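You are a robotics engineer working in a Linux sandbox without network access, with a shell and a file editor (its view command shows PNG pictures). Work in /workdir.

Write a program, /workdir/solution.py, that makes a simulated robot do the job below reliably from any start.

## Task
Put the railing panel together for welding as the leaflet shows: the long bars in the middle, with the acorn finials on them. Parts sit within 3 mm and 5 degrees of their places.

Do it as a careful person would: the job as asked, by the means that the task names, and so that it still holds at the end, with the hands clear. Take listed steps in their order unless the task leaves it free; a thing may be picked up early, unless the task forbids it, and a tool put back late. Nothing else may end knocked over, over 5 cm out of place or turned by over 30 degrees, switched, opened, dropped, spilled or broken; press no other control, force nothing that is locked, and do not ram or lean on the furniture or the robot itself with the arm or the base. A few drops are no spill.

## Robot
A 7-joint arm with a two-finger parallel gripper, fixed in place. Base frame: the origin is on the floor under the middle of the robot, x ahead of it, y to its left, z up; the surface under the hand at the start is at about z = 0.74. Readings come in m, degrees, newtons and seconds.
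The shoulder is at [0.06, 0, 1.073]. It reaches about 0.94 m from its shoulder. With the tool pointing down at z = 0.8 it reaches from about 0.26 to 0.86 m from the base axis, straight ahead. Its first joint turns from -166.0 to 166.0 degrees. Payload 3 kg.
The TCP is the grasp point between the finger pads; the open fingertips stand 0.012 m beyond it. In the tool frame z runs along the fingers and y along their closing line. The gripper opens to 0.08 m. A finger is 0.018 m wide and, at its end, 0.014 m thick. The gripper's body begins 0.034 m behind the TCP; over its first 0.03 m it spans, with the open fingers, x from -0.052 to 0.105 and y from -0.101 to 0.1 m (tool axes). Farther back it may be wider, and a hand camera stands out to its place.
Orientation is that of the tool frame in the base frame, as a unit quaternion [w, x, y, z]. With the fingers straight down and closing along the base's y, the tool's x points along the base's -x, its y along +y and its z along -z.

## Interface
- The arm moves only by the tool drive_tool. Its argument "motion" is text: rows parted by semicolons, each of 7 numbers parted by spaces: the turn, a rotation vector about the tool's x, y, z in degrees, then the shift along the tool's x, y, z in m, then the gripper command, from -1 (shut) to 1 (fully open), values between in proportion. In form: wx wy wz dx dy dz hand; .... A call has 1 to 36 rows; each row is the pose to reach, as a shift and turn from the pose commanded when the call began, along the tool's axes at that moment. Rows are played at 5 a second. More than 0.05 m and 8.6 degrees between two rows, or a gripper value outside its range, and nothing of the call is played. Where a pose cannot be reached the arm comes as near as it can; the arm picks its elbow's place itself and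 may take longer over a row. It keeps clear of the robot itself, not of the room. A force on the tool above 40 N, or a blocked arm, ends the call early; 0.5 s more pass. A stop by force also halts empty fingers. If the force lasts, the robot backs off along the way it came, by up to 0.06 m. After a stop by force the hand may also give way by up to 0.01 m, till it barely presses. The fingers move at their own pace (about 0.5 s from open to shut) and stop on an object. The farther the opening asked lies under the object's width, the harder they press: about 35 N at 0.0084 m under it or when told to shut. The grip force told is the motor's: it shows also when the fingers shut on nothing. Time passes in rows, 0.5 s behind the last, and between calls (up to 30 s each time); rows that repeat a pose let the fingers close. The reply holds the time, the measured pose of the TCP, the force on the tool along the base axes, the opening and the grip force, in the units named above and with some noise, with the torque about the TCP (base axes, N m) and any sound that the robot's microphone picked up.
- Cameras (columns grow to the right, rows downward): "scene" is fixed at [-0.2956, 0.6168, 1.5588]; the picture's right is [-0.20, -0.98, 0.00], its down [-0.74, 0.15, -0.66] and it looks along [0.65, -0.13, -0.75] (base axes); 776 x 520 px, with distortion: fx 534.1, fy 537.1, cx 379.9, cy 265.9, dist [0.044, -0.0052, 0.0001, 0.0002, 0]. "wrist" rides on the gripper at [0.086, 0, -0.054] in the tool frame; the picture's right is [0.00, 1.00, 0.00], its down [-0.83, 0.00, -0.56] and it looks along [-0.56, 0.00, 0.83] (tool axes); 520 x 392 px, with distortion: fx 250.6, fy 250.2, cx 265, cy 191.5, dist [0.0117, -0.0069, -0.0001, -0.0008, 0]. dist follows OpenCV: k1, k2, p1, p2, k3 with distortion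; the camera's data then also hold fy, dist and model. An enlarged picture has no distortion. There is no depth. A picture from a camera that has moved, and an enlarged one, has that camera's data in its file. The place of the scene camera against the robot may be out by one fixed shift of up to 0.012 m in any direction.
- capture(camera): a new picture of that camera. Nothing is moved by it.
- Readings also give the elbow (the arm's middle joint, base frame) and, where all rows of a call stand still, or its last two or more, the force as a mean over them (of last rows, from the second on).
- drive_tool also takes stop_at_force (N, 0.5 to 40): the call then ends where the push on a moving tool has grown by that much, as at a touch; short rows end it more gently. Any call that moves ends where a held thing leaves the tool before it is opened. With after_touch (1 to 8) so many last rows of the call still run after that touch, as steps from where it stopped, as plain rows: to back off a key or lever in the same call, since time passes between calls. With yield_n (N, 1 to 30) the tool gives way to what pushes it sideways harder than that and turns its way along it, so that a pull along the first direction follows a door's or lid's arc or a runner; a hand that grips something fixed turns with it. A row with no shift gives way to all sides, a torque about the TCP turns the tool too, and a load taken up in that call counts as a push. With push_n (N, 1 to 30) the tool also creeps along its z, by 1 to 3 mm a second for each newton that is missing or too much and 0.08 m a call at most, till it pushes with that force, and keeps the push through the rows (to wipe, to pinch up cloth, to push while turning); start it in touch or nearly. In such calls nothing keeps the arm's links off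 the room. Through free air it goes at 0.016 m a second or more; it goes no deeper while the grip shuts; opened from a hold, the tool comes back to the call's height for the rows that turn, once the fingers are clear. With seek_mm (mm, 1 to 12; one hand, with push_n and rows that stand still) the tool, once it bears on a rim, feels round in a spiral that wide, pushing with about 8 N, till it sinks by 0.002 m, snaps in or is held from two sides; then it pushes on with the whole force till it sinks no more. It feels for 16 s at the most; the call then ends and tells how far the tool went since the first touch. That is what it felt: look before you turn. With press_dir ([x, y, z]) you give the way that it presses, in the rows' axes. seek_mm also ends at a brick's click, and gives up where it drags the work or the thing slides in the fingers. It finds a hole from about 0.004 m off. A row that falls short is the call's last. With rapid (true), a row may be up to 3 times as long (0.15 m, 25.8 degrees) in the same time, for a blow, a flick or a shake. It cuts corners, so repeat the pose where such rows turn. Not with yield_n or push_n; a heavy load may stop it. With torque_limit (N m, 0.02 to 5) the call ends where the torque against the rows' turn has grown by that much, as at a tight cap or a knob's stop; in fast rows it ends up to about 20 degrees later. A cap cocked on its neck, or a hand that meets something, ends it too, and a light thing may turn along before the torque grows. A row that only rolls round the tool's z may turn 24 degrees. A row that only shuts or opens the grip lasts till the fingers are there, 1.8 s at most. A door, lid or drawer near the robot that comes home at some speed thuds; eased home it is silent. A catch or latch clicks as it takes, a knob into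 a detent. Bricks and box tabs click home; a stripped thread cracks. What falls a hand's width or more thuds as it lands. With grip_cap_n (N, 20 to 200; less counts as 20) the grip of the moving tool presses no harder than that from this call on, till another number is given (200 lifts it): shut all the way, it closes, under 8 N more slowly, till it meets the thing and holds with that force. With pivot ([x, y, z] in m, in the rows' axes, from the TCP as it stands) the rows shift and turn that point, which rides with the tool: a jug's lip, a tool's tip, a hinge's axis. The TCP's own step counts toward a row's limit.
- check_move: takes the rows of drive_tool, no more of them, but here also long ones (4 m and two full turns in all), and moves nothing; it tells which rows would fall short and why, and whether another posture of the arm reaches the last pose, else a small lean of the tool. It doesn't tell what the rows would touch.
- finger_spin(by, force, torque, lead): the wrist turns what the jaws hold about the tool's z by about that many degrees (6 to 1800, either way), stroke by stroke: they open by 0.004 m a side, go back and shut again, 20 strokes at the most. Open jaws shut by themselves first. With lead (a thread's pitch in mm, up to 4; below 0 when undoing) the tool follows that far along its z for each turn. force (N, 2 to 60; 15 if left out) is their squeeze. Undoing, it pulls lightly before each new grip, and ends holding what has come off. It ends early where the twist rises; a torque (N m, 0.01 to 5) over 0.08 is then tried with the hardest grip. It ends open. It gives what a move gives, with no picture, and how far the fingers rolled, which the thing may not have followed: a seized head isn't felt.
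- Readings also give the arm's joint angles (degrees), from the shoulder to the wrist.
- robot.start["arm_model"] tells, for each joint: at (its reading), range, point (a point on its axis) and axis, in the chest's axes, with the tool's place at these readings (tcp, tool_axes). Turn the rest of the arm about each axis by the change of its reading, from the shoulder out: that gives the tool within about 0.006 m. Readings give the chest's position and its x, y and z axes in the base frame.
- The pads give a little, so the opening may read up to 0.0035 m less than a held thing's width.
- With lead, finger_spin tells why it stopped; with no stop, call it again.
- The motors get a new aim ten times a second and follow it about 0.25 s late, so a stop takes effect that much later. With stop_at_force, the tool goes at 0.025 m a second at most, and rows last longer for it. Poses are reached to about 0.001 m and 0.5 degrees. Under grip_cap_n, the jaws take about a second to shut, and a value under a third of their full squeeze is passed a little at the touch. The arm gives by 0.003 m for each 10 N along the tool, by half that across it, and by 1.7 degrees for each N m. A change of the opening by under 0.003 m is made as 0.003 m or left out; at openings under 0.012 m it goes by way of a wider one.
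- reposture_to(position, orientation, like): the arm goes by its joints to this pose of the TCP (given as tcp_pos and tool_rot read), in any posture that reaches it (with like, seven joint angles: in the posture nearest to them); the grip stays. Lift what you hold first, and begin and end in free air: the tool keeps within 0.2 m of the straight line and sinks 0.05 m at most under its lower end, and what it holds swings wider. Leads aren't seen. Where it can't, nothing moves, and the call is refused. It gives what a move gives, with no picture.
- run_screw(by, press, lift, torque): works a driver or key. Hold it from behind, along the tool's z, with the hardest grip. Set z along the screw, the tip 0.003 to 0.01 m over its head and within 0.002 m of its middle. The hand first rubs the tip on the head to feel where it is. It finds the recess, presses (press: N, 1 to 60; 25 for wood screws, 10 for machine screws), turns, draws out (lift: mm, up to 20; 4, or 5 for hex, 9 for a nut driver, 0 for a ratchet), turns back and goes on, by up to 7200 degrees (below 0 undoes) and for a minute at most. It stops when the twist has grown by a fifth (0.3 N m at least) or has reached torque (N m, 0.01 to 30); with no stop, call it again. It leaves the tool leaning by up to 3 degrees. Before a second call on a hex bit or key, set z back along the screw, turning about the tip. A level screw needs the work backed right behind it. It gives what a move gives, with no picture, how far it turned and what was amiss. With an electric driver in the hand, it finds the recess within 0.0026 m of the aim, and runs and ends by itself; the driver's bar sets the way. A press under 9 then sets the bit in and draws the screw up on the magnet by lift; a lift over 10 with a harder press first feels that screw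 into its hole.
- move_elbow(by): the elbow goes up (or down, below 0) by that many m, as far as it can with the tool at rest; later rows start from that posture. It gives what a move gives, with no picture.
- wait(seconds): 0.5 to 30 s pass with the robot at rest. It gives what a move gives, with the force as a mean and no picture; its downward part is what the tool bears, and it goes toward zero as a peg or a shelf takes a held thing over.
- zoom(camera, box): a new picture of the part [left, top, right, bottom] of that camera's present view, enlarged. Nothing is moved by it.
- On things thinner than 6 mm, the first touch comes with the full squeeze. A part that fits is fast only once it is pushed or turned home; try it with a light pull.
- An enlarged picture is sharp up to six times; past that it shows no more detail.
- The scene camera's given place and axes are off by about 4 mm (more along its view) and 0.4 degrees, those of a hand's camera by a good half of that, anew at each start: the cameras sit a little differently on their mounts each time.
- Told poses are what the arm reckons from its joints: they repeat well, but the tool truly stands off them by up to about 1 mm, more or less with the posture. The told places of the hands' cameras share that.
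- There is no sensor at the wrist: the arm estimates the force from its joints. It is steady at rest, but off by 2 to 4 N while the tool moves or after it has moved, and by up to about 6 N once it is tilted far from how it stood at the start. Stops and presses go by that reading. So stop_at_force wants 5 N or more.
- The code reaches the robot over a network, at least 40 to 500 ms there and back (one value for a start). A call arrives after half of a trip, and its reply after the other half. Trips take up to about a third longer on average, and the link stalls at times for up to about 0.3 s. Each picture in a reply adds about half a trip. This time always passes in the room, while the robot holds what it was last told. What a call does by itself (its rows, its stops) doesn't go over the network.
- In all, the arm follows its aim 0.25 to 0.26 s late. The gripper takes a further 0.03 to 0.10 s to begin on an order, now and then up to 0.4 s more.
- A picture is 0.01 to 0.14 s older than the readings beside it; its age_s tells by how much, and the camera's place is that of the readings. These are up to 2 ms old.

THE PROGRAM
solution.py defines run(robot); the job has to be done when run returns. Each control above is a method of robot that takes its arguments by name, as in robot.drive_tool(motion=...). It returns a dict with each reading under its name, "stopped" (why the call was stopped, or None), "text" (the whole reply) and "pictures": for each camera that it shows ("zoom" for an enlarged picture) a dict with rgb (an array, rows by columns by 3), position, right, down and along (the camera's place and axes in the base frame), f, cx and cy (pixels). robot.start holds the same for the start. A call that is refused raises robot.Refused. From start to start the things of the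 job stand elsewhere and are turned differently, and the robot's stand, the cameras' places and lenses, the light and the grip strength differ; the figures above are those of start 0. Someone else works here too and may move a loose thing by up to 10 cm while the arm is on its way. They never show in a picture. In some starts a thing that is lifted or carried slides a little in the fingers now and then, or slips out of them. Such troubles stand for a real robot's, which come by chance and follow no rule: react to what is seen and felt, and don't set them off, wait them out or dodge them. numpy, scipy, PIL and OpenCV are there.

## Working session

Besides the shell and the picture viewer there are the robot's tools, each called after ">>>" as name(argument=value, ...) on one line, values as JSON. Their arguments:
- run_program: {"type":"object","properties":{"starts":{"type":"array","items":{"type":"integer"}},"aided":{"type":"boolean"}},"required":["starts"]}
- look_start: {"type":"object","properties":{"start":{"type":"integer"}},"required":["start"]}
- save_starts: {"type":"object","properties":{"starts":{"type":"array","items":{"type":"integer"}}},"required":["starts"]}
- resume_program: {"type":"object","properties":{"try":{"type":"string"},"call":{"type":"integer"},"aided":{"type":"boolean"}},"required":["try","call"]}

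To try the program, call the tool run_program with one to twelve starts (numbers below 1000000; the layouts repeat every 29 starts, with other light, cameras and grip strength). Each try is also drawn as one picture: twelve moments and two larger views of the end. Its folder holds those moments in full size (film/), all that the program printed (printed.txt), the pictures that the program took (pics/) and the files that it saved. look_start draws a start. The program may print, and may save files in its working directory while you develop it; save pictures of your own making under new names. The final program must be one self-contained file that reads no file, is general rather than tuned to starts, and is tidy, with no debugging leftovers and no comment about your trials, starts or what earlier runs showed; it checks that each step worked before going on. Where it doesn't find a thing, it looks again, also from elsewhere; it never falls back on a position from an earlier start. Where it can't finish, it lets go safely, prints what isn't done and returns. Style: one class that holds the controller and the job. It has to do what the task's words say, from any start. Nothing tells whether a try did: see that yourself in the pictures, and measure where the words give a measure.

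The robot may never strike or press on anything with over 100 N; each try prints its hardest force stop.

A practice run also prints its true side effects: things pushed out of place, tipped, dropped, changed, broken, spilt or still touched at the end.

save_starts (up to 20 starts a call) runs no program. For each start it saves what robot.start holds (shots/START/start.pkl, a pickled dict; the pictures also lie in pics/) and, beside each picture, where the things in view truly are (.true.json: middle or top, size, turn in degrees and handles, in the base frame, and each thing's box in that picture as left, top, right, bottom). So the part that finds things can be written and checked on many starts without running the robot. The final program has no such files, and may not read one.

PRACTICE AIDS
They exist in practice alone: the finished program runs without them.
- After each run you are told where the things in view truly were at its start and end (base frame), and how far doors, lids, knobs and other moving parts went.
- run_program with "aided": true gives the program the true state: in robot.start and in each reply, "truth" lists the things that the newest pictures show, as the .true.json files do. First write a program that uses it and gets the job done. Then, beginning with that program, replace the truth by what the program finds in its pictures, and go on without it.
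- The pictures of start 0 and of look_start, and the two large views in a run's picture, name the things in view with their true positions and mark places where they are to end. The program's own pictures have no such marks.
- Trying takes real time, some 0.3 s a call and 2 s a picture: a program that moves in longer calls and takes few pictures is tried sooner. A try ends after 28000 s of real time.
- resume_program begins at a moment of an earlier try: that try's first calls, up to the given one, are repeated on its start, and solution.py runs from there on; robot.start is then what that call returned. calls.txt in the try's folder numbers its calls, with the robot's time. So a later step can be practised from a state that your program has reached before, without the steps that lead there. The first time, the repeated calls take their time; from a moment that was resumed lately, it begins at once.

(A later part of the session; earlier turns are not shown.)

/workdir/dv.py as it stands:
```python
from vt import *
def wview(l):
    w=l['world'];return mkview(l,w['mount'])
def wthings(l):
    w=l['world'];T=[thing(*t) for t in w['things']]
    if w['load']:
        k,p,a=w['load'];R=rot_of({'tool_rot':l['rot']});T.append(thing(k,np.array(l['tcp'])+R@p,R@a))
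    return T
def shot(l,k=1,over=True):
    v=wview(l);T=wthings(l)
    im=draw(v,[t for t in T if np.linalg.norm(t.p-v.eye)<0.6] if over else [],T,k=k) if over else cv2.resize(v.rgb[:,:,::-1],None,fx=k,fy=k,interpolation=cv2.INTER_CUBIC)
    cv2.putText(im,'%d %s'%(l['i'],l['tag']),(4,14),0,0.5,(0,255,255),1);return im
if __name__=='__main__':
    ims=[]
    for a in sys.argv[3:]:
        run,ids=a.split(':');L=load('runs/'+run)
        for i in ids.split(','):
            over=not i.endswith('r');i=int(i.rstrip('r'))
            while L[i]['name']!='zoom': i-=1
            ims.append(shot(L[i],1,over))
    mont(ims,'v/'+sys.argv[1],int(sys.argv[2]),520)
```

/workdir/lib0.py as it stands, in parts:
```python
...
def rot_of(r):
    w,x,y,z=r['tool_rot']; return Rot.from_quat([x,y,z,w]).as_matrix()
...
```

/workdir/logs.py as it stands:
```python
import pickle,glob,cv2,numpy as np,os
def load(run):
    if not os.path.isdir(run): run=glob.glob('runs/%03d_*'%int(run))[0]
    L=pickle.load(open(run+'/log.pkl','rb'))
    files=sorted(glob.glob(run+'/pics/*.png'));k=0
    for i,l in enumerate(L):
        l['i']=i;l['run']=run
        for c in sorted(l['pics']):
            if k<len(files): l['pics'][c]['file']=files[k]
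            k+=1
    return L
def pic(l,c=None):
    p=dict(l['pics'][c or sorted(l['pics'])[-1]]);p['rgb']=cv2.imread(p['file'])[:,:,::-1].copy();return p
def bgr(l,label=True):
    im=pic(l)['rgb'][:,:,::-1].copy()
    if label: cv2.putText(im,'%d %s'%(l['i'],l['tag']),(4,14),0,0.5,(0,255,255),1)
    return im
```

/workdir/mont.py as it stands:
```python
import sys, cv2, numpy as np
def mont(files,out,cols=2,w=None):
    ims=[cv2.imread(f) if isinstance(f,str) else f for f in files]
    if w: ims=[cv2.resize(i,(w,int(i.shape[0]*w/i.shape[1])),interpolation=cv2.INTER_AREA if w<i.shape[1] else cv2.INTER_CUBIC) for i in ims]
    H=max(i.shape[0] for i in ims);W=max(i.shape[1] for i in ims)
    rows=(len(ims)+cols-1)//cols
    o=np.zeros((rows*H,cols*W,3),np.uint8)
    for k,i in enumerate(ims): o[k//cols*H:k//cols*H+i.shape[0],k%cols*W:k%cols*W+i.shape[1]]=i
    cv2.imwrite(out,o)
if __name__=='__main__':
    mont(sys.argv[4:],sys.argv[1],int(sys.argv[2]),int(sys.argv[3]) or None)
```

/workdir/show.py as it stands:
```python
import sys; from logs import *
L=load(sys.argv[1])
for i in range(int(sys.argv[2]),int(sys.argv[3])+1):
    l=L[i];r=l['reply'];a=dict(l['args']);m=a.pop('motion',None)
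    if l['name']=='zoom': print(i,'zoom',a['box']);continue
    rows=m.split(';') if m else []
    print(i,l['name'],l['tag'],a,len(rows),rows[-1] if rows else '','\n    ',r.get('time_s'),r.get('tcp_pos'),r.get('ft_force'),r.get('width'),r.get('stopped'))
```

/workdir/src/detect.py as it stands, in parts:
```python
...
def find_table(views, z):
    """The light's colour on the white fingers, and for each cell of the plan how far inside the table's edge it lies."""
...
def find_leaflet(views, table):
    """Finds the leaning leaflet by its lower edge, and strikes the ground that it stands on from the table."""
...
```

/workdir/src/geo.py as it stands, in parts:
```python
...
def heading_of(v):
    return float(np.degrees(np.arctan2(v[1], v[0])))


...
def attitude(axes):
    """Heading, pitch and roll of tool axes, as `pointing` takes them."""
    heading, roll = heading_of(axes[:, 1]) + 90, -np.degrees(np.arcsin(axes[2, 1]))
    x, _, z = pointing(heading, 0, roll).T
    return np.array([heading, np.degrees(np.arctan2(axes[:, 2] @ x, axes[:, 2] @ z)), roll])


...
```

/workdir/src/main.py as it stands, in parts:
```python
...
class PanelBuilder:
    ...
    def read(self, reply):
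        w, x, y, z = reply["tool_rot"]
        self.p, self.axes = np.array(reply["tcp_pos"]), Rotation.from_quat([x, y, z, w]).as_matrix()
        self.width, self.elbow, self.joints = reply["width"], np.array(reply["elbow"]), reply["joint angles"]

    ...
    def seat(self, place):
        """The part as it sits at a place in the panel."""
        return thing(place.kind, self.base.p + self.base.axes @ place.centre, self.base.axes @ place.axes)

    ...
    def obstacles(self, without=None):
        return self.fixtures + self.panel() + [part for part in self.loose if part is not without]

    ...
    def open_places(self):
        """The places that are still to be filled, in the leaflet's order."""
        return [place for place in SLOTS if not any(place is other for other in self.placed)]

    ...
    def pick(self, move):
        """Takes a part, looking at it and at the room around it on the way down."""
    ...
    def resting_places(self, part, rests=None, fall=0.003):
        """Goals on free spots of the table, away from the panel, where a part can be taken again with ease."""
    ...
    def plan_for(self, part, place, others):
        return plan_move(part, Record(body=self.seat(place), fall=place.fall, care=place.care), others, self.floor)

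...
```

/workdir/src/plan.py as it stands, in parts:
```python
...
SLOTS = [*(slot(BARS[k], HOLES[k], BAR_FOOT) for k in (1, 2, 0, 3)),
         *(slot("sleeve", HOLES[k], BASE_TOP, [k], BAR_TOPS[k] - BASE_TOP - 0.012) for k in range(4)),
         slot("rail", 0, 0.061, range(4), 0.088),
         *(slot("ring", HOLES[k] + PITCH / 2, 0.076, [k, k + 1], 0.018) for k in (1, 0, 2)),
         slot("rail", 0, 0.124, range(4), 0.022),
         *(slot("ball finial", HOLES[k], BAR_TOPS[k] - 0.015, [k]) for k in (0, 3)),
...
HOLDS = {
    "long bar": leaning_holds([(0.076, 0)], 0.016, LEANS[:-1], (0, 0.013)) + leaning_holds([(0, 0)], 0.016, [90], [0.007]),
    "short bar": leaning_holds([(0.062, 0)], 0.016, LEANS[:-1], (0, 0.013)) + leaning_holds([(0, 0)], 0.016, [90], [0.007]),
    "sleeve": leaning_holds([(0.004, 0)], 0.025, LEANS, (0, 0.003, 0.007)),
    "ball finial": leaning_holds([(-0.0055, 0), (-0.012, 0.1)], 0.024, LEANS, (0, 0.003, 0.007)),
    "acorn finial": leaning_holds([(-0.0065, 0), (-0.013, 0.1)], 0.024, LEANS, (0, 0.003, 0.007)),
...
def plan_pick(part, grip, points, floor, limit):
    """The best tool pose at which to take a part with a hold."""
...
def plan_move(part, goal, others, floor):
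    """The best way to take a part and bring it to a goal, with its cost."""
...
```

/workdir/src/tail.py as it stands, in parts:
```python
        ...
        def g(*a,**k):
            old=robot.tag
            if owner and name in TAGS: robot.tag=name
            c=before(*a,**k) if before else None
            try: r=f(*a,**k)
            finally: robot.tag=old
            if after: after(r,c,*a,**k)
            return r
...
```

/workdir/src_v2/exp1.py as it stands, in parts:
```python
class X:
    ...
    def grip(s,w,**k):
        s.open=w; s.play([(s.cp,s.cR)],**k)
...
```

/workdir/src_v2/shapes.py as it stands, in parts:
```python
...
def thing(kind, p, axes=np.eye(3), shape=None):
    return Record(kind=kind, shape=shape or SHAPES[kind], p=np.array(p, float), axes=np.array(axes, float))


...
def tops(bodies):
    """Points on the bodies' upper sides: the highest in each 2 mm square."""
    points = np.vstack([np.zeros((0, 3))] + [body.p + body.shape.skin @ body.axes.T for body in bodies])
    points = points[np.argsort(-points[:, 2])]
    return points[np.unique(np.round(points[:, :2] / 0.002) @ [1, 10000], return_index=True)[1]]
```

View /workdir/v/a.png

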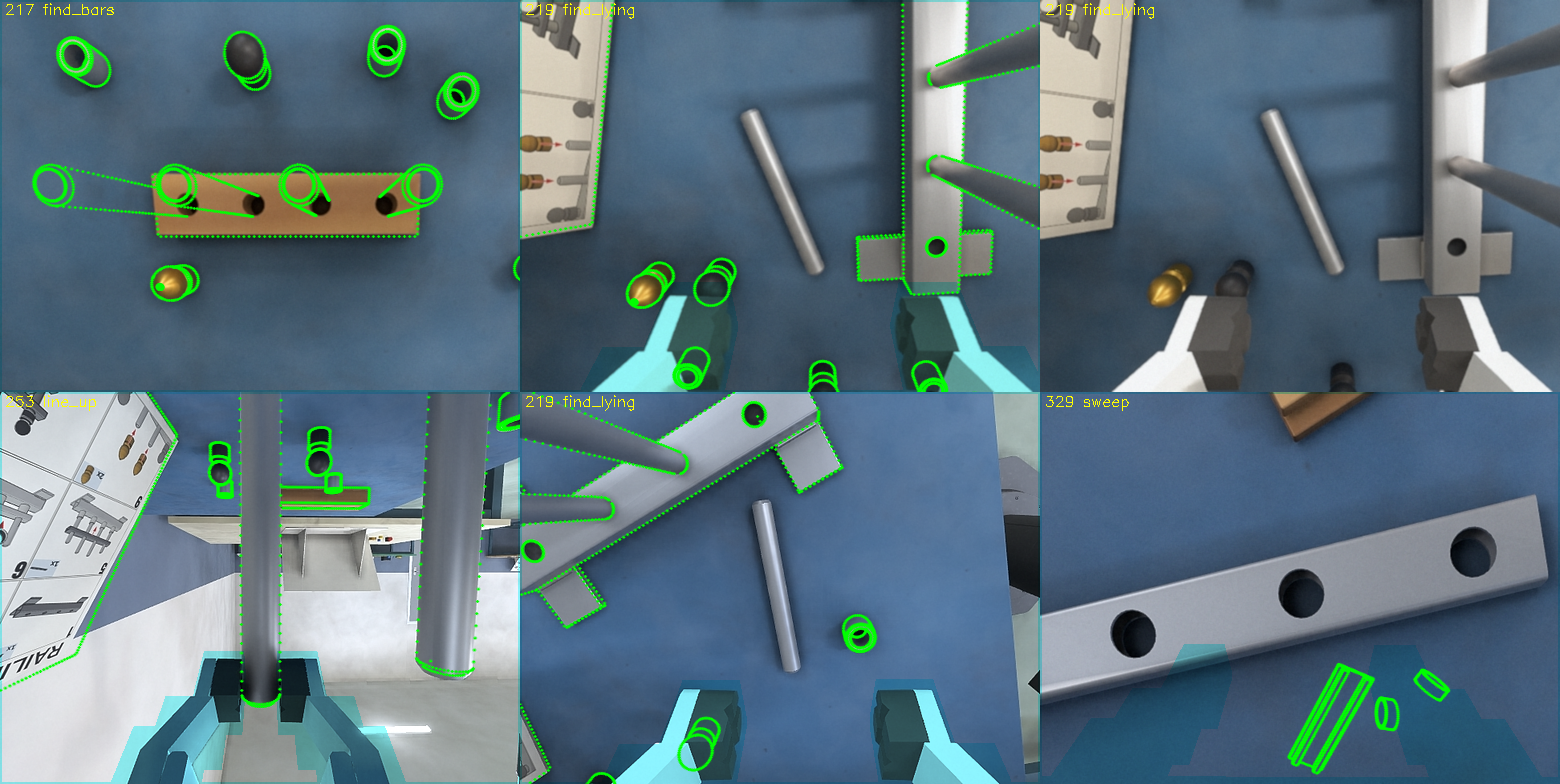

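```bash
cd /workdir && f() { n=$(grep -n "DROP $2" runs/010_start$1/out.txt | cut -d: -f1); sed -n "$n,+$3p" runs/010_start$1/out.txt | sed -E 's/ +/ /g; s/\[ /[/g; s/ z\[0.0, 0.0, 1.0\] h0//g' | grep -v "^ \|on_ledges\|  load\|gripped\|release\| base \[.*tips\|feel True" | cut -c1-150 | head -$4; echo; }; f 30 ring 60 12; f 32 ring 200 30; f 33 ball 200 22; f 36 rail 40 9; grep -B2 -A2 "STOP" runs/010_start30/out.txt runs/010_start29/out.txt | cut -c1-220
```

```text
[396 781s] DROP ring line_up [521.8 424.6 913.2]
Setback: the ring slipped out of the fingers.
[415 819s] study [117. 843. 754.4] [] []
[419 828s] study [612. 405. 754.4] [] []
[423 833s] study [630. 426. 754.4] [] []
[427 839s] misfit ring inf [0.09, 0.14] [2.7 -7.2 0.2] [0. 0. -0.]
[540 1457s] survey cpu 599 missing {'ring': 1} ['leaflet', 'tray', 'rack'] base [457.2 340.4 739.3]
[540 1457s] ===== ring 0.0
[540 1457s] pick ring [668.4 53.5 763.8] z[-0.86, 0.52, 0.0] h149 att [238.8 -0. -0. ] grip [-13. -29.5 0. ] rel [0.3 -10. -0. ] 0.003 0.013
[553 1499s] load [-0. -0. 0.1] [-0.2 0.2 0. ] True 0.83
[561 1517s] misfit ring 0.61 [0.64, 0.65] [1.1 -1.4 0.2] [0. -0. -0.2]
[561 1517s] ===== ring -0.066

[542 1804s] DROP ring line_up [515.4 219.6 942.4]
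Setback: the ring slipped out of the fingers.
[555 1832s] withdraw [26.1, 19.9, 61.3, 104.8, -40.4, 75.1, -63.8]
[565 1863s] study [192. 918. 753.] [] []
[569 1873s] misfit ring inf [0.1, 0.15] [2. -7.9 1.1] [-0. 0. 0.]
[681 2589s] survey cpu 1419 missing {'ring': 1} ['leaflet', 'tray', 'rack'] base [504.2 328.1 738. ] z[0.0, 0.0, 1.0] h135
[681 2589s] ===== ring 0.0
[681 2589s] pick ring [478.6 171.6 762.3] z[0.92, 0.4, 0.0] h23 att [-66.6 -20. 0. ] grip [-13. -29.5 0. ] rel [-44.9 -10. 0. ] 0.003 0.013
Setback: something new lies next to the ring.
[703 2662s] misfit ring inf [0.12, 0.18] [2.4 8. 0.1] [-0. -0. -2.5]
[723 2782s] survey cpu 1535 missing {} ['leaflet', 'tray', 'rack'] base [503.8 327.4 738.2] z[0.0, 0.0, 1.0] h135
[723 2782s] ===== ring 0.0
[723 2782s] pick ring [478.6 171.6 762.3] z[0.92, 0.4, 0.0] h23 att [-66.6 -20. 0. ] grip [-13. -29.5 0. ] rel [-44.8 -10. 0. ] 0.003 0.013
Setback: something new lies next to the ring.
[746 2859s] study [156. 876. 753.] ['unknown [159. 888. 753.]'] [0.31]
[750 2872s] study [556.8 280. 838.2] [] []
[754 2881s] misfit ring inf [0.12, 0.16] [1.4 -8.1 1. ] [-0. 0. -0.7]
[866 3578s] survey cpu 2095 missing {'ring': 1} ['leaflet', 'tray', 'rack', 'unknown'] base [504.4 327.4 738.2] z[0.0, 0.0, 1.0] h135
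[866 3578s] ===== ring 0.0
[866 3578s] pick ring [478.6 171.6 762.3] z[0.92, 0.4, 0.0] h23 att [-66.6 -20. 0. ] grip [-13. -29.5 0. ] rel [-44.8 -10. 0. ] 0.003 0.013
Setback: something new lies next to the ring.
[894 3662s] study [540. 102. 753.] [] []
[898 3670s] misfit ring inf [0.11, 0.19] [1.8 8.2 0.2] [-0. 0. -1.6]
[930 3874s] survey cpu 2272 missing {} ['leaflet', 'tray', 'rack'] base [503.8 327.6 738. ] z[0.0, 0.0, 1.0] h135
[930 3874s] ===== ring 0.0
[930 3874s] pick ring [478.6 171.6 762.3] z[0.92, 0.4, 0.0] h23 att [-66.6 -20. 0. ] grip [-13. -29.5 0. ] rel [-44.9 -10. 0. ] 0.003 0.013
[943 3923s] load [0.4 -0. -0.2] [0.5 0.2 -0.1] True 0.91
[951 3944s] misfit ring 0.29 [0.66, 0.64] [0.5 -0.4 0.6] [-0. 0. -0.4]
[951 3944s] ===== ring -0.066
[951 3944s] pick ring [862.3 242.4 762.2] z[-0.59, 0.81, 0.0] h126 att [215.9 -15. -0. ] grip [13. -29. 0.] rel [135.1 15. -0. ] 0.003 0.002

[704 1899s] DROP ball finial line_up [556.3 252.7 937. ]
Setback: the ball finial slipped out of the fingers.
[725 1943s] study [183. 915. 754.4] ['unknown [165. 900. 754.4]'] [0.17]
[729 1954s] study [780. 381. 754.4] ['ball finial [777.3 380.6 752.4] z[0.94, -0.34, 0.06] h-20'] [0.6]
[729 1954s] survey cpu 695 missing {} ['leaflet', 'tray', 'rack', 'unknown'] base [441.9 291.5 739.3] z[0.0, 0.0, 1.0] h127
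[729 1954s] ===== ball finial -0.099
[729 1954s] pick ball finial [198.3 704.8 762.5] att [0. 0. -0.] grip [-0. -0. -5.5] rel [-8.1 0. -0. ] 0.012 0
Setback: the ball finial slipped out of the fingers.
[757 2024s] study [516. 264. 754.4] ['unknown [513. 255. 754.4]'] [0.36]
[761 2044s] misfit ball finial inf [0.16, 0.17] [0.3 3.7 -0. ] [-0.2 -0.4 -0. ]
[769 2088s] survey cpu 770 missing {} ['leaflet', 'tray', 'rack'] base [441.5 291.6 739.3] z[0.0, 0.0, 1.0] h127
[769 2088s] ===== ball finial -0.099
[769 2088s] push ball finial [515.5 263. 752.6] z[-0.36, -0.93, 0.05] h-151
[769 2088s] plan None
[769 2088s] push ball finial [777.3 380.6 752.4] z[0.94, -0.34, 0.06] h-20
[769 2088s] plan None
Setback: the hand cannot get at the ball finial.
[787 2154s] study [120. 843. 754.4] [] []
[791 2160s] study [183. 909. 754.4] ['unknown [159. 894. 754.4]'] [0.17]
[791 2160s] survey cpu 808 missing {} ['leaflet', 'tray', 'rack', 'unknown'] base [442. 291.1 739.4] z[0.0, 0.0, 1.0] h127
[791 2160s] ===== ball finial -0.099
[791 2160s] push ball finial [515.5 263. 752.6] z[-0.36, -0.93, 0.05] h-151

[506 993s] DROP rail line_up [513.9 188.2 964.8]
Setback: the rail slipped out of the fingers.
[528 1047s] lying rail rail [539.7 97.2 746.6] z[0.0, 0.0, 1.0] h40 [0.8, 0.83, 0.83]
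[528 1047s] survey cpu 206 missing {} ['leaflet', 'tray', 'rack'] base [489.5 165.5 739.3] z[0.0, 0.0, 1.0] h44
[528 1047s] ===== rail 0.0
[528 1047s] push rail [539.7 97.2 746.6] z[0.0, 0.0, 1.0] h40
[528 1047s] plan None
Setback: the hand cannot get at the rail.
[542 1098s] survey cpu 240 missing {} ['leaflet', 'tray', 'rack'] base [489.8 165.5 739.3] z[0.0, 0.0, 1.0] h44

runs/010_start30/out.txt-[194 375s]   load [-0.5  0.  -0.7] [ 0.  -0.2 -0.1] True 0.81
runs/010_start30/out.txt-[197 380s]   feel True [-0.3  0.5  1.7] [-1.4, 0.7, 2.4]
runs/010_start30/out.txt:[198 381s]   STOP stopped in row 1: the force on the tool passed its limit at 40 N (the readings are from after the stop); the commanded pose is now the measured one [65.2, 49.5, 24.7, 100.0, -31
runs/010_start30/out.txt-[199 382s] pick short bar [ 75.4 649.8 747.4] z[-1.0, 0.02, 0.0] h179 att [-1.4 45.   0. ] grip [ 9.2  0.  71.2] rel [  0.3 -45.   -0. ] 0.012 0
runs/010_start30/out.txt-[204 389s]   feel True [-0.3 -0.   0.2] [0.5, -0.1, -0.8]
--
runs/010_start29/out.txt-[232 486s]   feel True [0.3 0.3 0. ] [-0.1, 3.4, 0.2]
runs/010_start29/out.txt-[234 488s]   gripped 0.0148 [0.38, 0.55, 0.86, 0.86]
runs/010_start29/out.txt:[237 496s]   STOP None [109.1, 40.6, -55.1, 133.8, 1.9, -32.7, 37.0] [-1.4, 1.0, 3.3]
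runs/010_start29/out.txt-Setback: the arm was stopped on its way.
runs/010_start29/out.txt-[238 498s] set down short bar [373.5 308.8 749.6] z[-0.7, 0.71, 0.0] h135
```

```bash
cd /workdir && python show.py runs/010_start30 196 199 | grep -v zoom | sed -E 's/ +/ /g' | cut -c1-150;  for s in 30 32 33 36; do python - <<E
from logs import *
L=load('runs/010_start$s');f=sorted(glob.glob('runs/010_start$s/pics/*.png'));print(len(f),sum(len(l['pics']) for l in L),f[0][-20:],f[-1][-20:],end=' | ')
E
done; ls runs/010_start30/film; python - <<'E'
import cv2,glob
from mont import mont
ims=[cv2.imread(sorted(glob.glob('/workdir/runs/010_start%d/film/*'%s))[-1]) for s in (30,32)]
print([i.shape for i in ims]);mont(ims,'/workdir/v/a.png',2,776)
E
```

```text
196 drive_tool set_down {} 3 0.02452 0.07079 0.02763 -0.00008 0.00017 0.03519 -1.00000 
 378.4 [0.076, 0.6506, 0.7735] [-0.8, -0.6, -1.4] 0.0152 None
197 drive_tool set_down {'stop_at_force': 7} 6 -0.03425 -0.04304 0.02753 -0.00011 0.00020 0.02195 -1.00000 
 380.2 [0.0756, 0.6503, 0.7534] [-1.4, 0.7, 2.4] 0.0152 None
198 drive_tool set_down {} 1 0.00000 0.00000 0.00000 0.00000 0.00000 0.00000 -0.22000 
 381.1 [0.0757, 0.65, 0.7526] [-0.5, 0.4, -0.3] 0.031 stopped in row 1: the force on the tool passed its limit at 40 N (the readings are from after th
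199 drive_tool set_down {} 4 0.00000 0.00000 0.00000 0.00006 -0.00006 -0.03000 -0.22000 
 382.5 [0.0759, 0.65, 0.7826] [-0.9, -0.4, -0.6] 0.031 None
703 703 0/pics/000_scene.png 30/pics/998_zoom.png | 819 819 2/pics/000_scene.png 32/pics/998_zoom.png | 328 328 3/pics/000_scene.png 33/pics/931_zoom.png | 227 227 6/pics/000_scene.png 36/pics/680_zoom.png | 00_0s.png
01_100s.png
02_214s.png
03_539s.png
04_978s.png
05_1350s.png
06_1877s.png
07_2624s.png
08_3435s.png
09_4232s.png
10_4956s.png
11_5604s.png
[(400, 640, 3), (400, 640, 3)]
```

View /workdir/v/a.png

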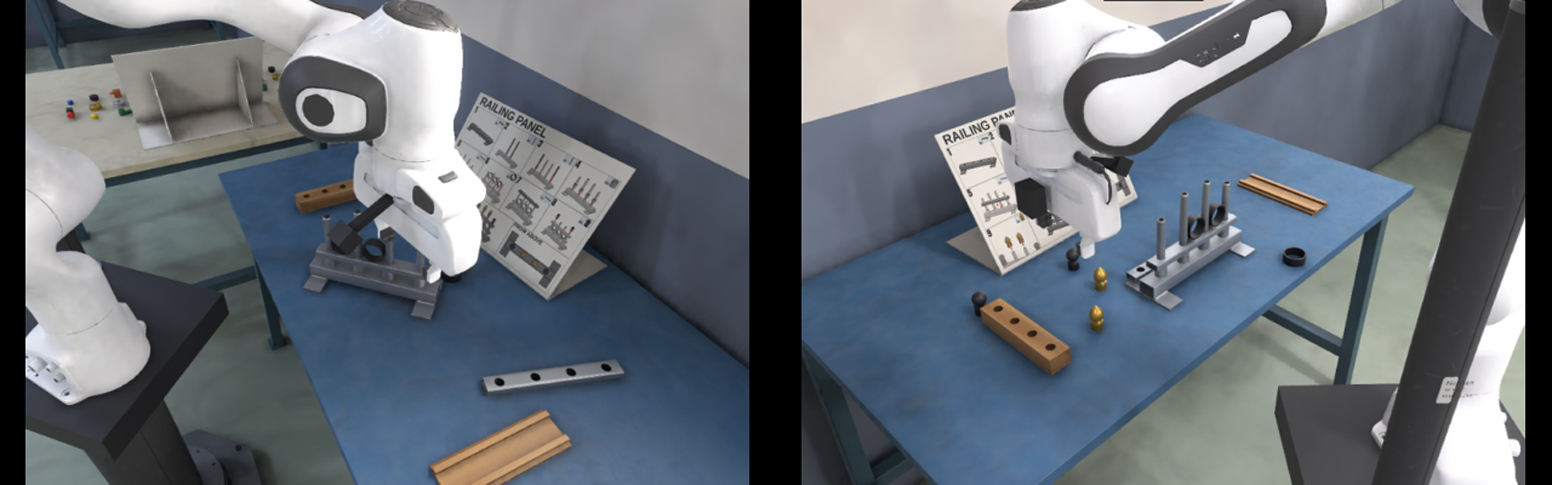

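```bash
cd /workdir && sed -i "s#files=sorted(glob.glob(run+'/pics/\*.png'))#files=sorted(glob.glob(run+'/pics/*.png'),key=lambda f:(int(os.path.basename(f).split('_')[0]),f))#" logs.py && python - <<'E'
from logs import *
for run in sorted(glob.glob('runs/00[89]_start*')+glob.glob('runs/010*')):
    L=load(run);out=[];t0=None
    for l in L:
        r=l['reply']
        if l['name']=='drive_tool' and l['args']['motion'].count(';')==0 and l['args']['motion'].endswith('-1.00000'): t0=r['time_s'];w=r['width']
        if 'left the tool' in r.get('text',''): out.append('w%.0f %s z%.0f t%.0f'%(w*1e3,l['tag'],r['tcp_pos'][2]*1e3-740,r['time_s']-t0))
    fl=[l['world']['floor'] for l in L if 'world' in l]
    print(run[5:],fl and round(fl[-1]*1e3,1),out)
E
cat > t16.py <<'E'
from dv import *
exec(open('/workdir/src/main.py').read())
def builder(run,i):
    L=load('runs/'+run)
    while 'world' not in L[i]: i+=1
    w=L[i]['world'];B=object.__new__(PanelBuilder);T=[thing(*t) for t in w['things']]
    B.floor=w['floor'];B.mount=w['mount'];B.load=None;B.p=np.array(L[i]['tcp']);B.axes=rot_of({'tool_rot':L[i]['rot']});B.setbacks=0
    B.base=[t for t in T if t.kind=='base'][0];B.fixtures=[t for t in T if t.kind in('leaflet','tray','rack','unknown')]
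    B.placed=[s for s in SLOTS if any(t.kind==s.kind and np.linalg.norm(t.p-B.seat(s).p)<1e-5 for t in T)]
    B.loose=[t for t in T if t.kind in HOLDS and not any(np.linalg.norm(t.p-B.seat(s).p)<1e-5 for s in B.placed)]
    V=[wview(l) for l in L[:14] if l['name']=='zoom' and l['tag']=='sweep'];B.table=find_table(V,B.floor);find_leaflet(V,B.table);B.L=L
    return B
def desc(b): return '%s %s z%s h%.0f'%(b.kind,np.round(b.p*1e3,1),np.round(b.axes[:,2],2).tolist(),heading_of(b.axes[:,0]))
def mdesc(c,m): return (round(c,1),m and ('pick',attitude(m.pick[1]).round(),'grip',(m.grip.p*1e3).round(1),'rel',attitude(m.release.axes).round(),m.release.margin,round(m.release.rise*1e3)))
if __name__=='__main__':
    B=builder('010_start33',772);place=B.open_places()[0]
    for part in [p for p in B.loose if p.kind=='ball finial']:
        print(desc(part));oth=B.obstacles(without=part);pts=tops(oth)
        print([(round(attitude(g.axes)[1]),round(plan_pick(part,g,pts,B.floor,40)[0],1)) for g in HOLDS[part.kind] if abs(g.p[2])<.1 and plan_pick(part,g,pts,B.floor,40)[1]])
        for goal in B.resting_places(part):
            t=time.time();print('  ',desc(goal.body),mdesc(*plan_move(part,goal,oth,B.floor)),mdesc(*B.plan_for(goal.body,place,oth)),round(time.time()-t,1))
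E
python t16.py 2>&1 | cut -c1-260
```

```text
008_start0 740.6 ['w24 line_up z142 t4', 'w24 line_up z132 t5']
008_start1 741.7 []
008_start3 740.2 ['w25 line_up z122 t5', 'w25 line_up z210 t5']
009_start0 740.5 ['w30 sweep z331 t125']
009_start1 741.6 ['w16 pick z179 t1', 'w30 pick z54 t2', 'w30 pick z54 t2']
009_start2 739.9 []
009_start3 740.2 []
009_start4 741.2 []
009_start5 739.2 ['w30 line_up z225 t10', 'w30 pick z52 t1']
010_start29 741.6 []
010_start30 739.4 []
010_start31 739.3 []
010_start32 738.0 ['w25 pick z49 t2', 'w24 pick z53 t2', 'w30 line_up z76 t4']
010_start33 739.4 ['w16 pick z177 t1', 'w25 line_up z70 t3', 'w23 line_up z166 t7']
010_start34 738.2 []
010_start35 740.2 []
010_start36 739.5 []
ball finial [777.3 380.6 752.4] z[0.94, -0.34, 0.06] h-20
[]
   ball finial [600.3 412.9 762.9] z[0.0, 0.0, 1.0] h127 (inf, None) (np.float64(0.0), ('pick', array([157.,   0.,  -0.]), 'grip', array([-0. , -0. , -5.5]), 'rel', array([157.,   0.,  -0.]), 0.012, 0)) 0.2
   ball finial [600.3 412.9 752.8] z[-0.61, 0.79, 0.06] h127 (inf, None) (np.float64(14.6), ('pick', array([-53.,  27.,   0.]), 'grip', array([ 6.1, -0. , -2. ]), 'rel', array([-23., -60.,  -0.]), 0.012, 0)) 1.4
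   ball finial [600.3 412.9 752.8] z[0.61, -0.79, 0.06] h-53 (inf, None) (np.float64(12.9), ('pick', array([127.,  42.,   0.]), 'grip', array([ 4.9, -0. , -0.6]), 'rel', array([  7., -45.,  -0.]), 0.012, 0)) 1.4
   ball finial [600.3 412.9 752.8] z[-0.99, 0.13, 0.06] h172 (inf, None) (inf, None) 1.3
   ball finial [600.3 412.9 752.8] z[0.13, 0.99, 0.06] h82 (inf, None) (np.float64(13.5), ('pick', array([262.,  27.,   0.]), 'grip', array([ 6.1, -0. , -2. ]), 'rel', array([-23., -60.,  -0.]), 0.012, 0)) 0.7
   ball finial [600.3 412.9 752.8] z[-0.13, -0.99, 0.06] h-98 (inf, None) (inf, None) 1.2
   ball finial [600.3 412.9 752.8] z[0.99, -0.13, 0.06] h-8 (inf, None) (np.float64(13.8), ('pick', array([172.,  27.,   0.]), 'grip', array([ 6.1, -0. , -2. ]), 'rel', array([-23., -60.,  -0.]), 0.012, 0)) 0.9
   ball finial [600.3 412.9 752.8] z[0.79, 0.61, 0.06] h37 (inf, None) (np.float64(13.9), ('pick', array([217.,  27.,   0.]), 'grip', array([ 6.1, -0. , -2. ]), 'rel', array([-23., -60.,  -0.]), 0.012, 0)) 0.8
   ball finial [600.3 412.9 752.8] z[-0.79, -0.61, 0.06] h-143 (inf, None) (np.float64(16.1), ('pick', array([37., 27.,  0.]), 'grip', array([ 6.1, -0. , -2. ]), 'rel', array([  7., -60.,  -0.]), 0.012, 0)) 1.6
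ball finial [515.5 263.  752.6] z[-0.36, -0.93, 0.05] h-151
[]
   ball finial [600.3 412.9 762.9] z[0.0, 0.0, 1.0] h127 (inf, None) (np.float64(0.0), ('pick', array([157.,   0.,  -0.]), 'grip', array([-0. , -0. , -5.5]), 'rel', array([157.,   0.,  -0.]), 0.012, 0)) 1.7
   ball finial [600.3 412.9 752.8] z[-0.61, 0.79, 0.06] h127 (inf, None) (np.float64(14.6), ('pick', array([-53.,  27.,   0.]), 'grip', array([ 6.1, -0. , -2. ]), 'rel', array([-23., -60.,  -0.]), 0.012, 0)) 2.9
   ball finial [600.3 412.9 752.8] z[0.61, -0.79, 0.06] h-53 (inf, None) (np.float64(12.9), ('pick', array([127.,  42.,   0.]), 'grip', array([ 4.9, -0. , -0.6]), 'rel', array([  7., -45.,  -0.]), 0.012, 0)) 2.9
   ball finial [600.3 412.9 752.8] z[-0.99, 0.13, 0.06] h172 (inf, None) (inf, None) 2.7
   ball finial [600.3 412.9 752.8] z[0.13, 0.99, 0.06] h82 (inf, None) (np.float64(13.5), ('pick', array([262.,  27.,   0.]), 'grip', array([ 6.1, -0. , -2. ]), 'rel', array([-23., -60.,  -0.]), 0.012, 0)) 2.1
   ball finial [600.3 412.9 752.8] z[-0.13, -0.99, 0.06] h-98 (inf, None) (inf, None) 2.4
   ball finial [600.3 412.9 752.8] z[0.99, -0.13, 0.06] h-8 (inf, None) (np.float64(13.8), ('pick', array([172.,  27.,   0.]), 'grip', array([ 6.1, -0. , -2. ]), 'rel', array([-23., -60.,  -0.]), 0.012, 0)) 2.2
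   ball finial [600.3 412.9 752.8] z[0.79, 0.61, 0.06] h37 (inf, None) (np.float64(13.9), ('pick', array([217.,  27.,   0.]), 'grip', array([ 6.1, -0. , -2. ]), 'rel', array([-23., -60.,  -0.]), 0.012, 0)) 2.2
   ball finial [600.3 412.9 752.8] z[-0.79, -0.61, 0.06] h-143 (inf, None) (np.float64(16.1), ('pick', array([37., 27.,  0.]), 'grip', array([ 6.1, -0. , -2. ]), 'rel', array([  7., -60.,  -0.]), 0.012, 0)) 2.7
```

```bash
cd /workdir && cat mk.sh && wc -l src/*.py && cat src/geo.py src/shapes.py src/body.py
```

```text
#!/bin/bash
cd /workdir/src; cat geo.py shapes.py body.py vision.py detect.py plan.py main.py rec.py $@ tail.py > ../solution.py; cd ..; python -c "exec(open('solution.py').read())"
    50 src/body.py
     3 src/cam14.py
   297 src/detect.py
    29 src/drops.py
    53 src/exp1.py
    51 src/exp1b.py
    21 src/exp2.py
   104 src/geo.py
   602 src/main.py
   194 src/plan.py
    22 src/rec.py
   140 src/shapes.py
    58 src/tail.py
   233 src/vision.py
  1857 total
import contextlib
import itertools
from types import SimpleNamespace as Record

import cv2
import numpy as np
from scipy import ndimage
from scipy.optimize import least_squares
from scipy.spatial.transform import Rotation

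UP = np.array([0.0, 0.0, 1.0])
SHOULDER = np.array([0.06, 0.0, 1.073])
UPPER_ARM, FOREARM, WRIST_OFFSET, WRIST_TO_TCP = 0.3266, 0.3928, 0.088, 0.207


def unit(v):
    return v / np.maximum(np.linalg.norm(v, axis=-1, keepdims=True), 1e-12)


def turn(vector):
    """Rotation matrix of a rotation vector in radians."""
    return cv2.Rodrigues(np.asarray(vector, float))[0]


def turn_vector(matrix):
    return Rotation.from_matrix(matrix).as_rotvec()


def level(heading):
    """Level unit vector at a heading in degrees."""
    return np.array([np.cos(np.radians(heading)), np.sin(np.radians(heading)), 0.0])


def heading_of(v):
    return float(np.degrees(np.arctan2(v[1], v[0])))


def angle_between(a, b):
    return float(np.degrees(np.arccos(np.clip(a @ b, -1, 1))))


def turn_between(a, b):
    """Degrees of turn between two sets of axes."""
    return float(np.degrees(np.arccos(np.clip((np.sum(a * b) - 1) / 2, -1, 1))))


def wrap(angle, period=360.0):
    return (angle + period / 2) % period - period / 2


def pointing(heading, pitch=0.0, roll=0.0):
    """Tool axes with the camera side toward `heading`; a positive pitch swings the fingertips that way."""
    x = level(heading)
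    straight = np.column_stack([x, np.cross(-UP, x), -UP])
    return straight @ turn([np.radians(roll), 0, 0]) @ turn([0, np.radians(pitch), 0])


def bearing(p):
    return heading_of(p - SHOULDER)


def attitude(axes):
    """Heading, pitch and roll of tool axes, as `pointing` takes them."""
    heading, roll = heading_of(axes[:, 1]) + 90, -np.degrees(np.arcsin(axes[2, 1]))
    x, _, z = pointing(heading, 0, roll).T
    return np.array([heading, np.degrees(np.arctan2(axes[:, 2] @ x, axes[:, 2] @ z)), roll])


def posture(p, axes):
    """How the arm stands, with its elbow up, at a tool pose."""
    z = axes[:, 2]
    back = p - WRIST_TO_TCP * z
    forearm = level(bearing(back)) - 0.3 * UP
    for _ in range(4):
        offset = unit(forearm - (forearm @ z) * z)
        wrist = back - WRIST_OFFSET * offset
        stretch = np.linalg.norm(wrist - SHOULDER)
        out = (wrist - SHOULDER) / stretch
        over = unit(UP - out[2] * out)
        span = min(stretch, UPPER_ARM + FOREARM)
        along = (UPPER_ARM ** 2 - FOREARM ** 2 + span ** 2) / (2 * span)
        elbow = SHOULDER + along * out + np.sqrt(max(UPPER_ARM ** 2 - along ** 2, 0.0)) * over
        link = unit(wrist - elbow)
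        forearm = 0.978 * link - 0.21 * unit(UP - link[2] * link)
    left = unit(np.cross(forearm, z) * np.sign(forearm @ offset))
    return Record(elbow=elbow, wrist=wrist, stretch=stretch, forearm=forearm, offset=offset, left=left,
                  twist=angle_between(left, level(bearing(wrist) + 90)), bend=angle_between(forearm, z),
                  spin=wrap(np.degrees(np.arctan2(offset @ axes[:, 1], -offset @ axes[:, 0])) + 45))


def radius_of(p):
    """Level distance from the axis about which the arm swings."""
    return float(np.hypot(*(p - SHOULDER)[:2]))


def polar(heading, radius, z):
    return np.append((SHOULDER + radius * level(heading))[:2], z)


def within_reach(p, axes):
    """A place, drawn toward the robot as far as the arm needs to hold the tool there."""
    while posture(p, axes).stretch > 0.7 and radius_of(p) > 0.3:
        p = p - 0.005 * level(bearing(p))
    return p
def box(low, high, rounding=0.0, bore=0.0):
    """A box. Its edges along x may be rounded, and it may be drilled for the bars."""
    low, high = np.array(low, float), np.array(high, float)
    return Record(round=False, centre=(low + high) / 2, half=(high - low) / 2, rounding=rounding, bore=bore)


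def circle_edges(centre, radius, below, above, sharp, count=48):
    """Edges round a level circle between two faces, each given by its (outward, upward) normal."""
    out = np.array([level(a) for a in (np.arange(count) + 0.5) * 360 / count])
    faces = [n[0] * out + n[1] * UP for n in (below, above)]
    return np.column_stack([centre + radius * out, np.cross(UP, out), *faces, np.full(count, sharp)])


def line_edges(a, b, one, other, sharp, step=0.004):
    """Edges along a straight line between two faces."""
    a, b = np.array(a, float), np.array(b, float)
    count = max(1, round(np.linalg.norm(b - a) / step))
    points = a + np.outer((np.arange(count) + 0.5) / count, b - a)
    return np.column_stack([points, np.tile([*unit(b - a), *one, *other, sharp], (count, 1))])


def turned_shape(profile, tone, bore=0.0, socket=0.0, step=0.002):
    """A body of revolution about z from its outer (radius, height) profile in mm, centred on its middle."""
    profile = np.array(profile, float) / 1000
    profile[:, 1] -= profile[-1, 1] / 2
    run = unit(np.diff(profile, axis=0))
    normals = [(0, -1), *np.column_stack([run[:, 1], -run[:, 0]]), (0, 1)]
    edges = []
    for (r, z), below, above in zip(profile, normals, normals[1:]):
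        edges.append(circle_edges(z * UP, r, below, above, np.dot(below, above) < 0.85))
    for (r0, z0), (r1, z1), n in zip(profile, profile[1:], normals[1:]):
        for a in np.arange(0, 360, 7.5):
            faces = [n[0] * level(a + side) + n[1] * UP for side in (-3.75, 3.75)]
            edges.append(line_edges(r0 * level(a) + z0 * UP, r1 * level(a) + z1 * UP, *faces, False, step))
    half = profile[-1, 1]
    if bore or socket:
        edges.append(circle_edges(-half * UP, bore or socket, (0, -1), (-1, 0), True))
    if bore:
        edges.append(circle_edges(half * UP, bore, (0, 1), (-1, 0), True))
    solid = Record(round=True, radii=profile[:, 0], heights=profile[:, 1], bore=bore)
    size, edges = np.array([profile[:, 0].max(), profile[:, 0].max(), half]), np.vstack(edges)
    return Record(solids=[solid], edges=edges, skin=edges[::2, :3], tone=tone, half=size, reach=np.linalg.norm(size[1:]))


def box_edges(solid):
    edges, rounding = [], solid.rounding
    for axis in range(3):
        along, one, other = np.roll(np.eye(3), -axis, axis=0)
        for a, b in itertools.product((one, -one), (other, -other)):
            middle, span = solid.centre + (a + b) * solid.half, along * solid.half
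            if axis or not rounding:
                edges.append(line_edges(middle - span, middle + span, a, b, True))
                continue
            fan = [a * np.cos(t) + b * np.sin(t) for t in np.linspace(0, np.pi / 2, 7)]
            for n0, n1 in zip(fan, fan[1:]):
                point = middle + rounding * (unit(n0 + n1) - a - b)
                edges.append(line_edges(point - span, point + span, n0, n1, False))
    return edges


def block_shape(boxes, tone):
    """A body of boxes, the first of which may be a drilled tube."""
    tube, edges = boxes[0], [edge for solid in boxes for edge in box_edges(solid)]
    for x in HOLES if tube.bore else ():
        for side in (-1, 1):
            edges.append(circle_edges(tube.centre + [x, 0, side * tube.half[2]], tube.bore, (0, side), (0, side), True))
    skin = [solid.centre + solid.half * np.array(list(itertools.product(*(np.linspace(-1, 1, int(h / 0.004) + 2) for h in solid.half))))
            for solid in boxes]
    size = np.max([np.abs(solid.centre) + solid.half for solid in boxes], axis=0)
    return Record(solids=boxes, edges=np.vstack(edges), skin=np.vstack(skin), tone=tone, half=size, reach=np.linalg.norm(size))


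def bar_shape(length):
    return turned_shape([(6.3, 0), (8, 2), (8, length - 2), (6.3, length)], "steel", bore=0.006, step=0.004)


PITCH = 0.066
HOLES = PITCH * np.array([-1.5, -0.5, 0.5, 1.5])
RACK_HOLES = 0.05 * np.array([-1.5, -0.5, 0.5, 1.5])
SOCKET = [(12, 0), (12, 16.5), (7, 21)]
BALL = [(14 * np.sin(a), 33 - 14 * np.cos(a)) for a in np.radians(np.linspace(32, 177, 16))]
ACORN = [(11, 22.5), (13, 25), (13.5, 28.5), (12.9, 33), (11.2, 38), (8.7, 42), (5.2, 46), (1.9, 49)]
SHAPES = {
    "long bar": bar_shape(180),
    "short bar": bar_shape(152),
    "sleeve": turned_shape([(11.7, 0), (12.5, 0.8), (12.5, 24.2), (11.7, 25)], "steel", bore=0.0086),
    "ring": turned_shape([(24, 0), (24, 20)], "black", bore=0.0215),
    "ball finial": turned_shape(SOCKET + BALL, "black", socket=0.0086),
    "acorn finial": turned_shape(SOCKET + ACORN, "brass", socket=0.0086),
    "rail": block_shape([box([-0.125, -0.015, -0.0075], [0.125, 0.015, 0.0075], 0.002, 0.0085)], "steel"),
    "base": block_shape([box([-0.14, -0.02, 0.006], [0.14, 0.02, 0.036], 0.003, 0.008), box([-0.14, -0.06, 0], [-0.1, 0.06, 0.006]),
                         box([0.1, -0.06, 0], [0.14, 0.06, 0.006])], "steel"),
    "rack": block_shape([box([-0.1, -0.023, 0], [0.1, 0.023, 0.03])], "wood"),
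    "tray": block_shape([box([-0.11, -0.035, 0], [0.11, 0.035, 0.004]), box([-0.11, -0.027, 0.004], [0.11, -0.017, 0.014]),
                         box([-0.11, 0.017, 0.004], [0.11, 0.027, 0.014])], "wood"),
    "unknown": turned_shape([(20, 0), (20, 60)], "any"),
    "leaflet": block_shape([box([-0.21, 0, 0], [0.21, 0.003, 0.297])], "paper"),
}


def thing(kind, p, axes=np.eye(3), shape=None):
    return Record(kind=kind, shape=shape or SHAPES[kind], p=np.array(p, float), axes=np.array(axes, float))


def moved(body, p, axes=None):
    return thing(body.kind, p, body.axes if axes is None else axes, body.shape)


def distance(body, points, hollow=False):
    """Signed distance of points from a body; never more than the true one."""
    local = (points - body.p) @ body.axes
    gaps = []
    for solid in body.shape.solids:
        if solid.round:
            r, z = np.hypot(local[..., 0], local[..., 1]), local[..., 2]
            side, end = r - np.interp(z, solid.heights, solid.radii), np.abs(z) - solid.heights[-1]
            if hollow and solid.bore:
                side = np.maximum(side, solid.bore - r)
            over = np.stack([side, end], axis=-1)
        else:
            over = np.abs(local - solid.centre) - solid.half
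            corner = over[..., 1:] + solid.rounding
            side = np.linalg.norm(np.maximum(corner, 0), axis=-1) + np.minimum(corner.max(axis=-1), 0) - solid.rounding
            if hollow and solid.bore:
                side = np.maximum(side, solid.bore - np.hypot(np.abs(local[..., :1] - HOLES).min(axis=-1), local[..., 1]))
            over = np.stack([side, over[..., 0]], axis=-1)
        gaps.append(np.linalg.norm(np.maximum(over, 0), axis=-1) + np.minimum(over.max(axis=-1), 0))
    return np.min(gaps, axis=0)


def loose_shape(boxes):
    size = np.max([np.abs(solid.centre) + solid.half for solid in boxes], axis=0)
    return Record(solids=boxes, half=size, reach=np.linalg.norm(size))


def tops(bodies):
    """Points on the bodies' upper sides: the highest in each 2 mm square."""
    points = np.vstack([np.zeros((0, 3))] + [body.p + body.shape.skin @ body.axes.T for body in bodies])
    points = points[np.argsort(-points[:, 2])]
    return points[np.unique(np.round(points[:, :2] / 0.002) @ [1, 10000], return_index=True)[1]]


def spans(*rows):
    """Boxes as (box, low or high, axis) in m, from rows of x, y and z ranges in mm."""
    return np.array(rows, float).reshape(-1, 3, 2).transpose(0, 2, 1) / 1000


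FINGER = spans((-9, 9, 0, 14, -9, 12), (-9.5, 9.5, 6, 23, -20, -7), (-10.5, 10.5, 12, 29, -36, -17))
PALM = spans((-20, 20, -101, 101, -52, -34), (-24, 24, -102, 102, -75, -52), (-32, 32, -104, 104, -125, -75),
             (-52, -28, -17, 17, -86, -44.5), (68, 105, -15, 15, -80, -47), (80, 98, -15, 15, -47, -38),
             (30, 75, -6, 6, -110, -72), (-46, 46, -90, 46, -160, -105))
WRIST = spans((-50, 135, -50, 56, -82, 52))
LOWER_ARM = spans((-55, 55, 30, 130, -170, 52), (-58, 58, -58, 100, -400, -170))
CORNERS = np.array(list(itertools.product((0, 1), repeat=3)))


def finger_boxes(narrowest, widest, margin=0.0):
    """The room, in tool axes, that the fingers take between two openings, with a margin on all but their inner faces."""
    right = FINGER + [[-margin, narrowest / 2, -margin], [margin, widest / 2 + margin, min(margin, 0.004)]]
    left = right.copy()
    left[:, :, 1] = -right[:, ::-1, 1]
    return np.vstack([left, right])


def grown(boxes, margin):
    return boxes + [[-margin], [margin]]


def arm_frames(p, axes, margin):
    """The wrist and the forearm as (origin, axes, boxes)."""
    arm = posture(p, axes)
    return [(arm.wrist, np.column_stack([arm.offset, arm.left, axes[:, 2]]), grown(WRIST, margin)),
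            (arm.wrist, np.column_stack([np.cross(arm.left, arm.forearm), arm.left, arm.forearm]), grown(LOWER_ARM, margin))]


def headroom(frames, points):
    """How far boxes, given as (origin, axes, boxes), can sink till they meet one of the points; below 0 if they must rise."""
    room = np.inf
    for origin, axes, boxes in frames:
        corners = origin + boxes[:, CORNERS, range(3)].reshape(-1, 3) @ axes.T
        under = points[((points > corners.min(axis=0)) & (points < corners.max(axis=0)))[:, :2].all(axis=1)]
        rise = np.where(np.abs(axes[2]) < 1e-9, 1e-9, axes[2])
        reaches = (boxes[None] - ((under - origin) @ axes)[:, None, None]) / rise
        enter, leave = reaches.min(axis=2).max(axis=2), reaches.max(axis=2).min(axis=2)
        room = min(room, enter[enter <= leave].min(initial=np.inf))
    return room


def lowest(p, axes, boxes):
    return p[2] + (boxes[:, CORNERS, range(3)] @ axes[2]).min()
```

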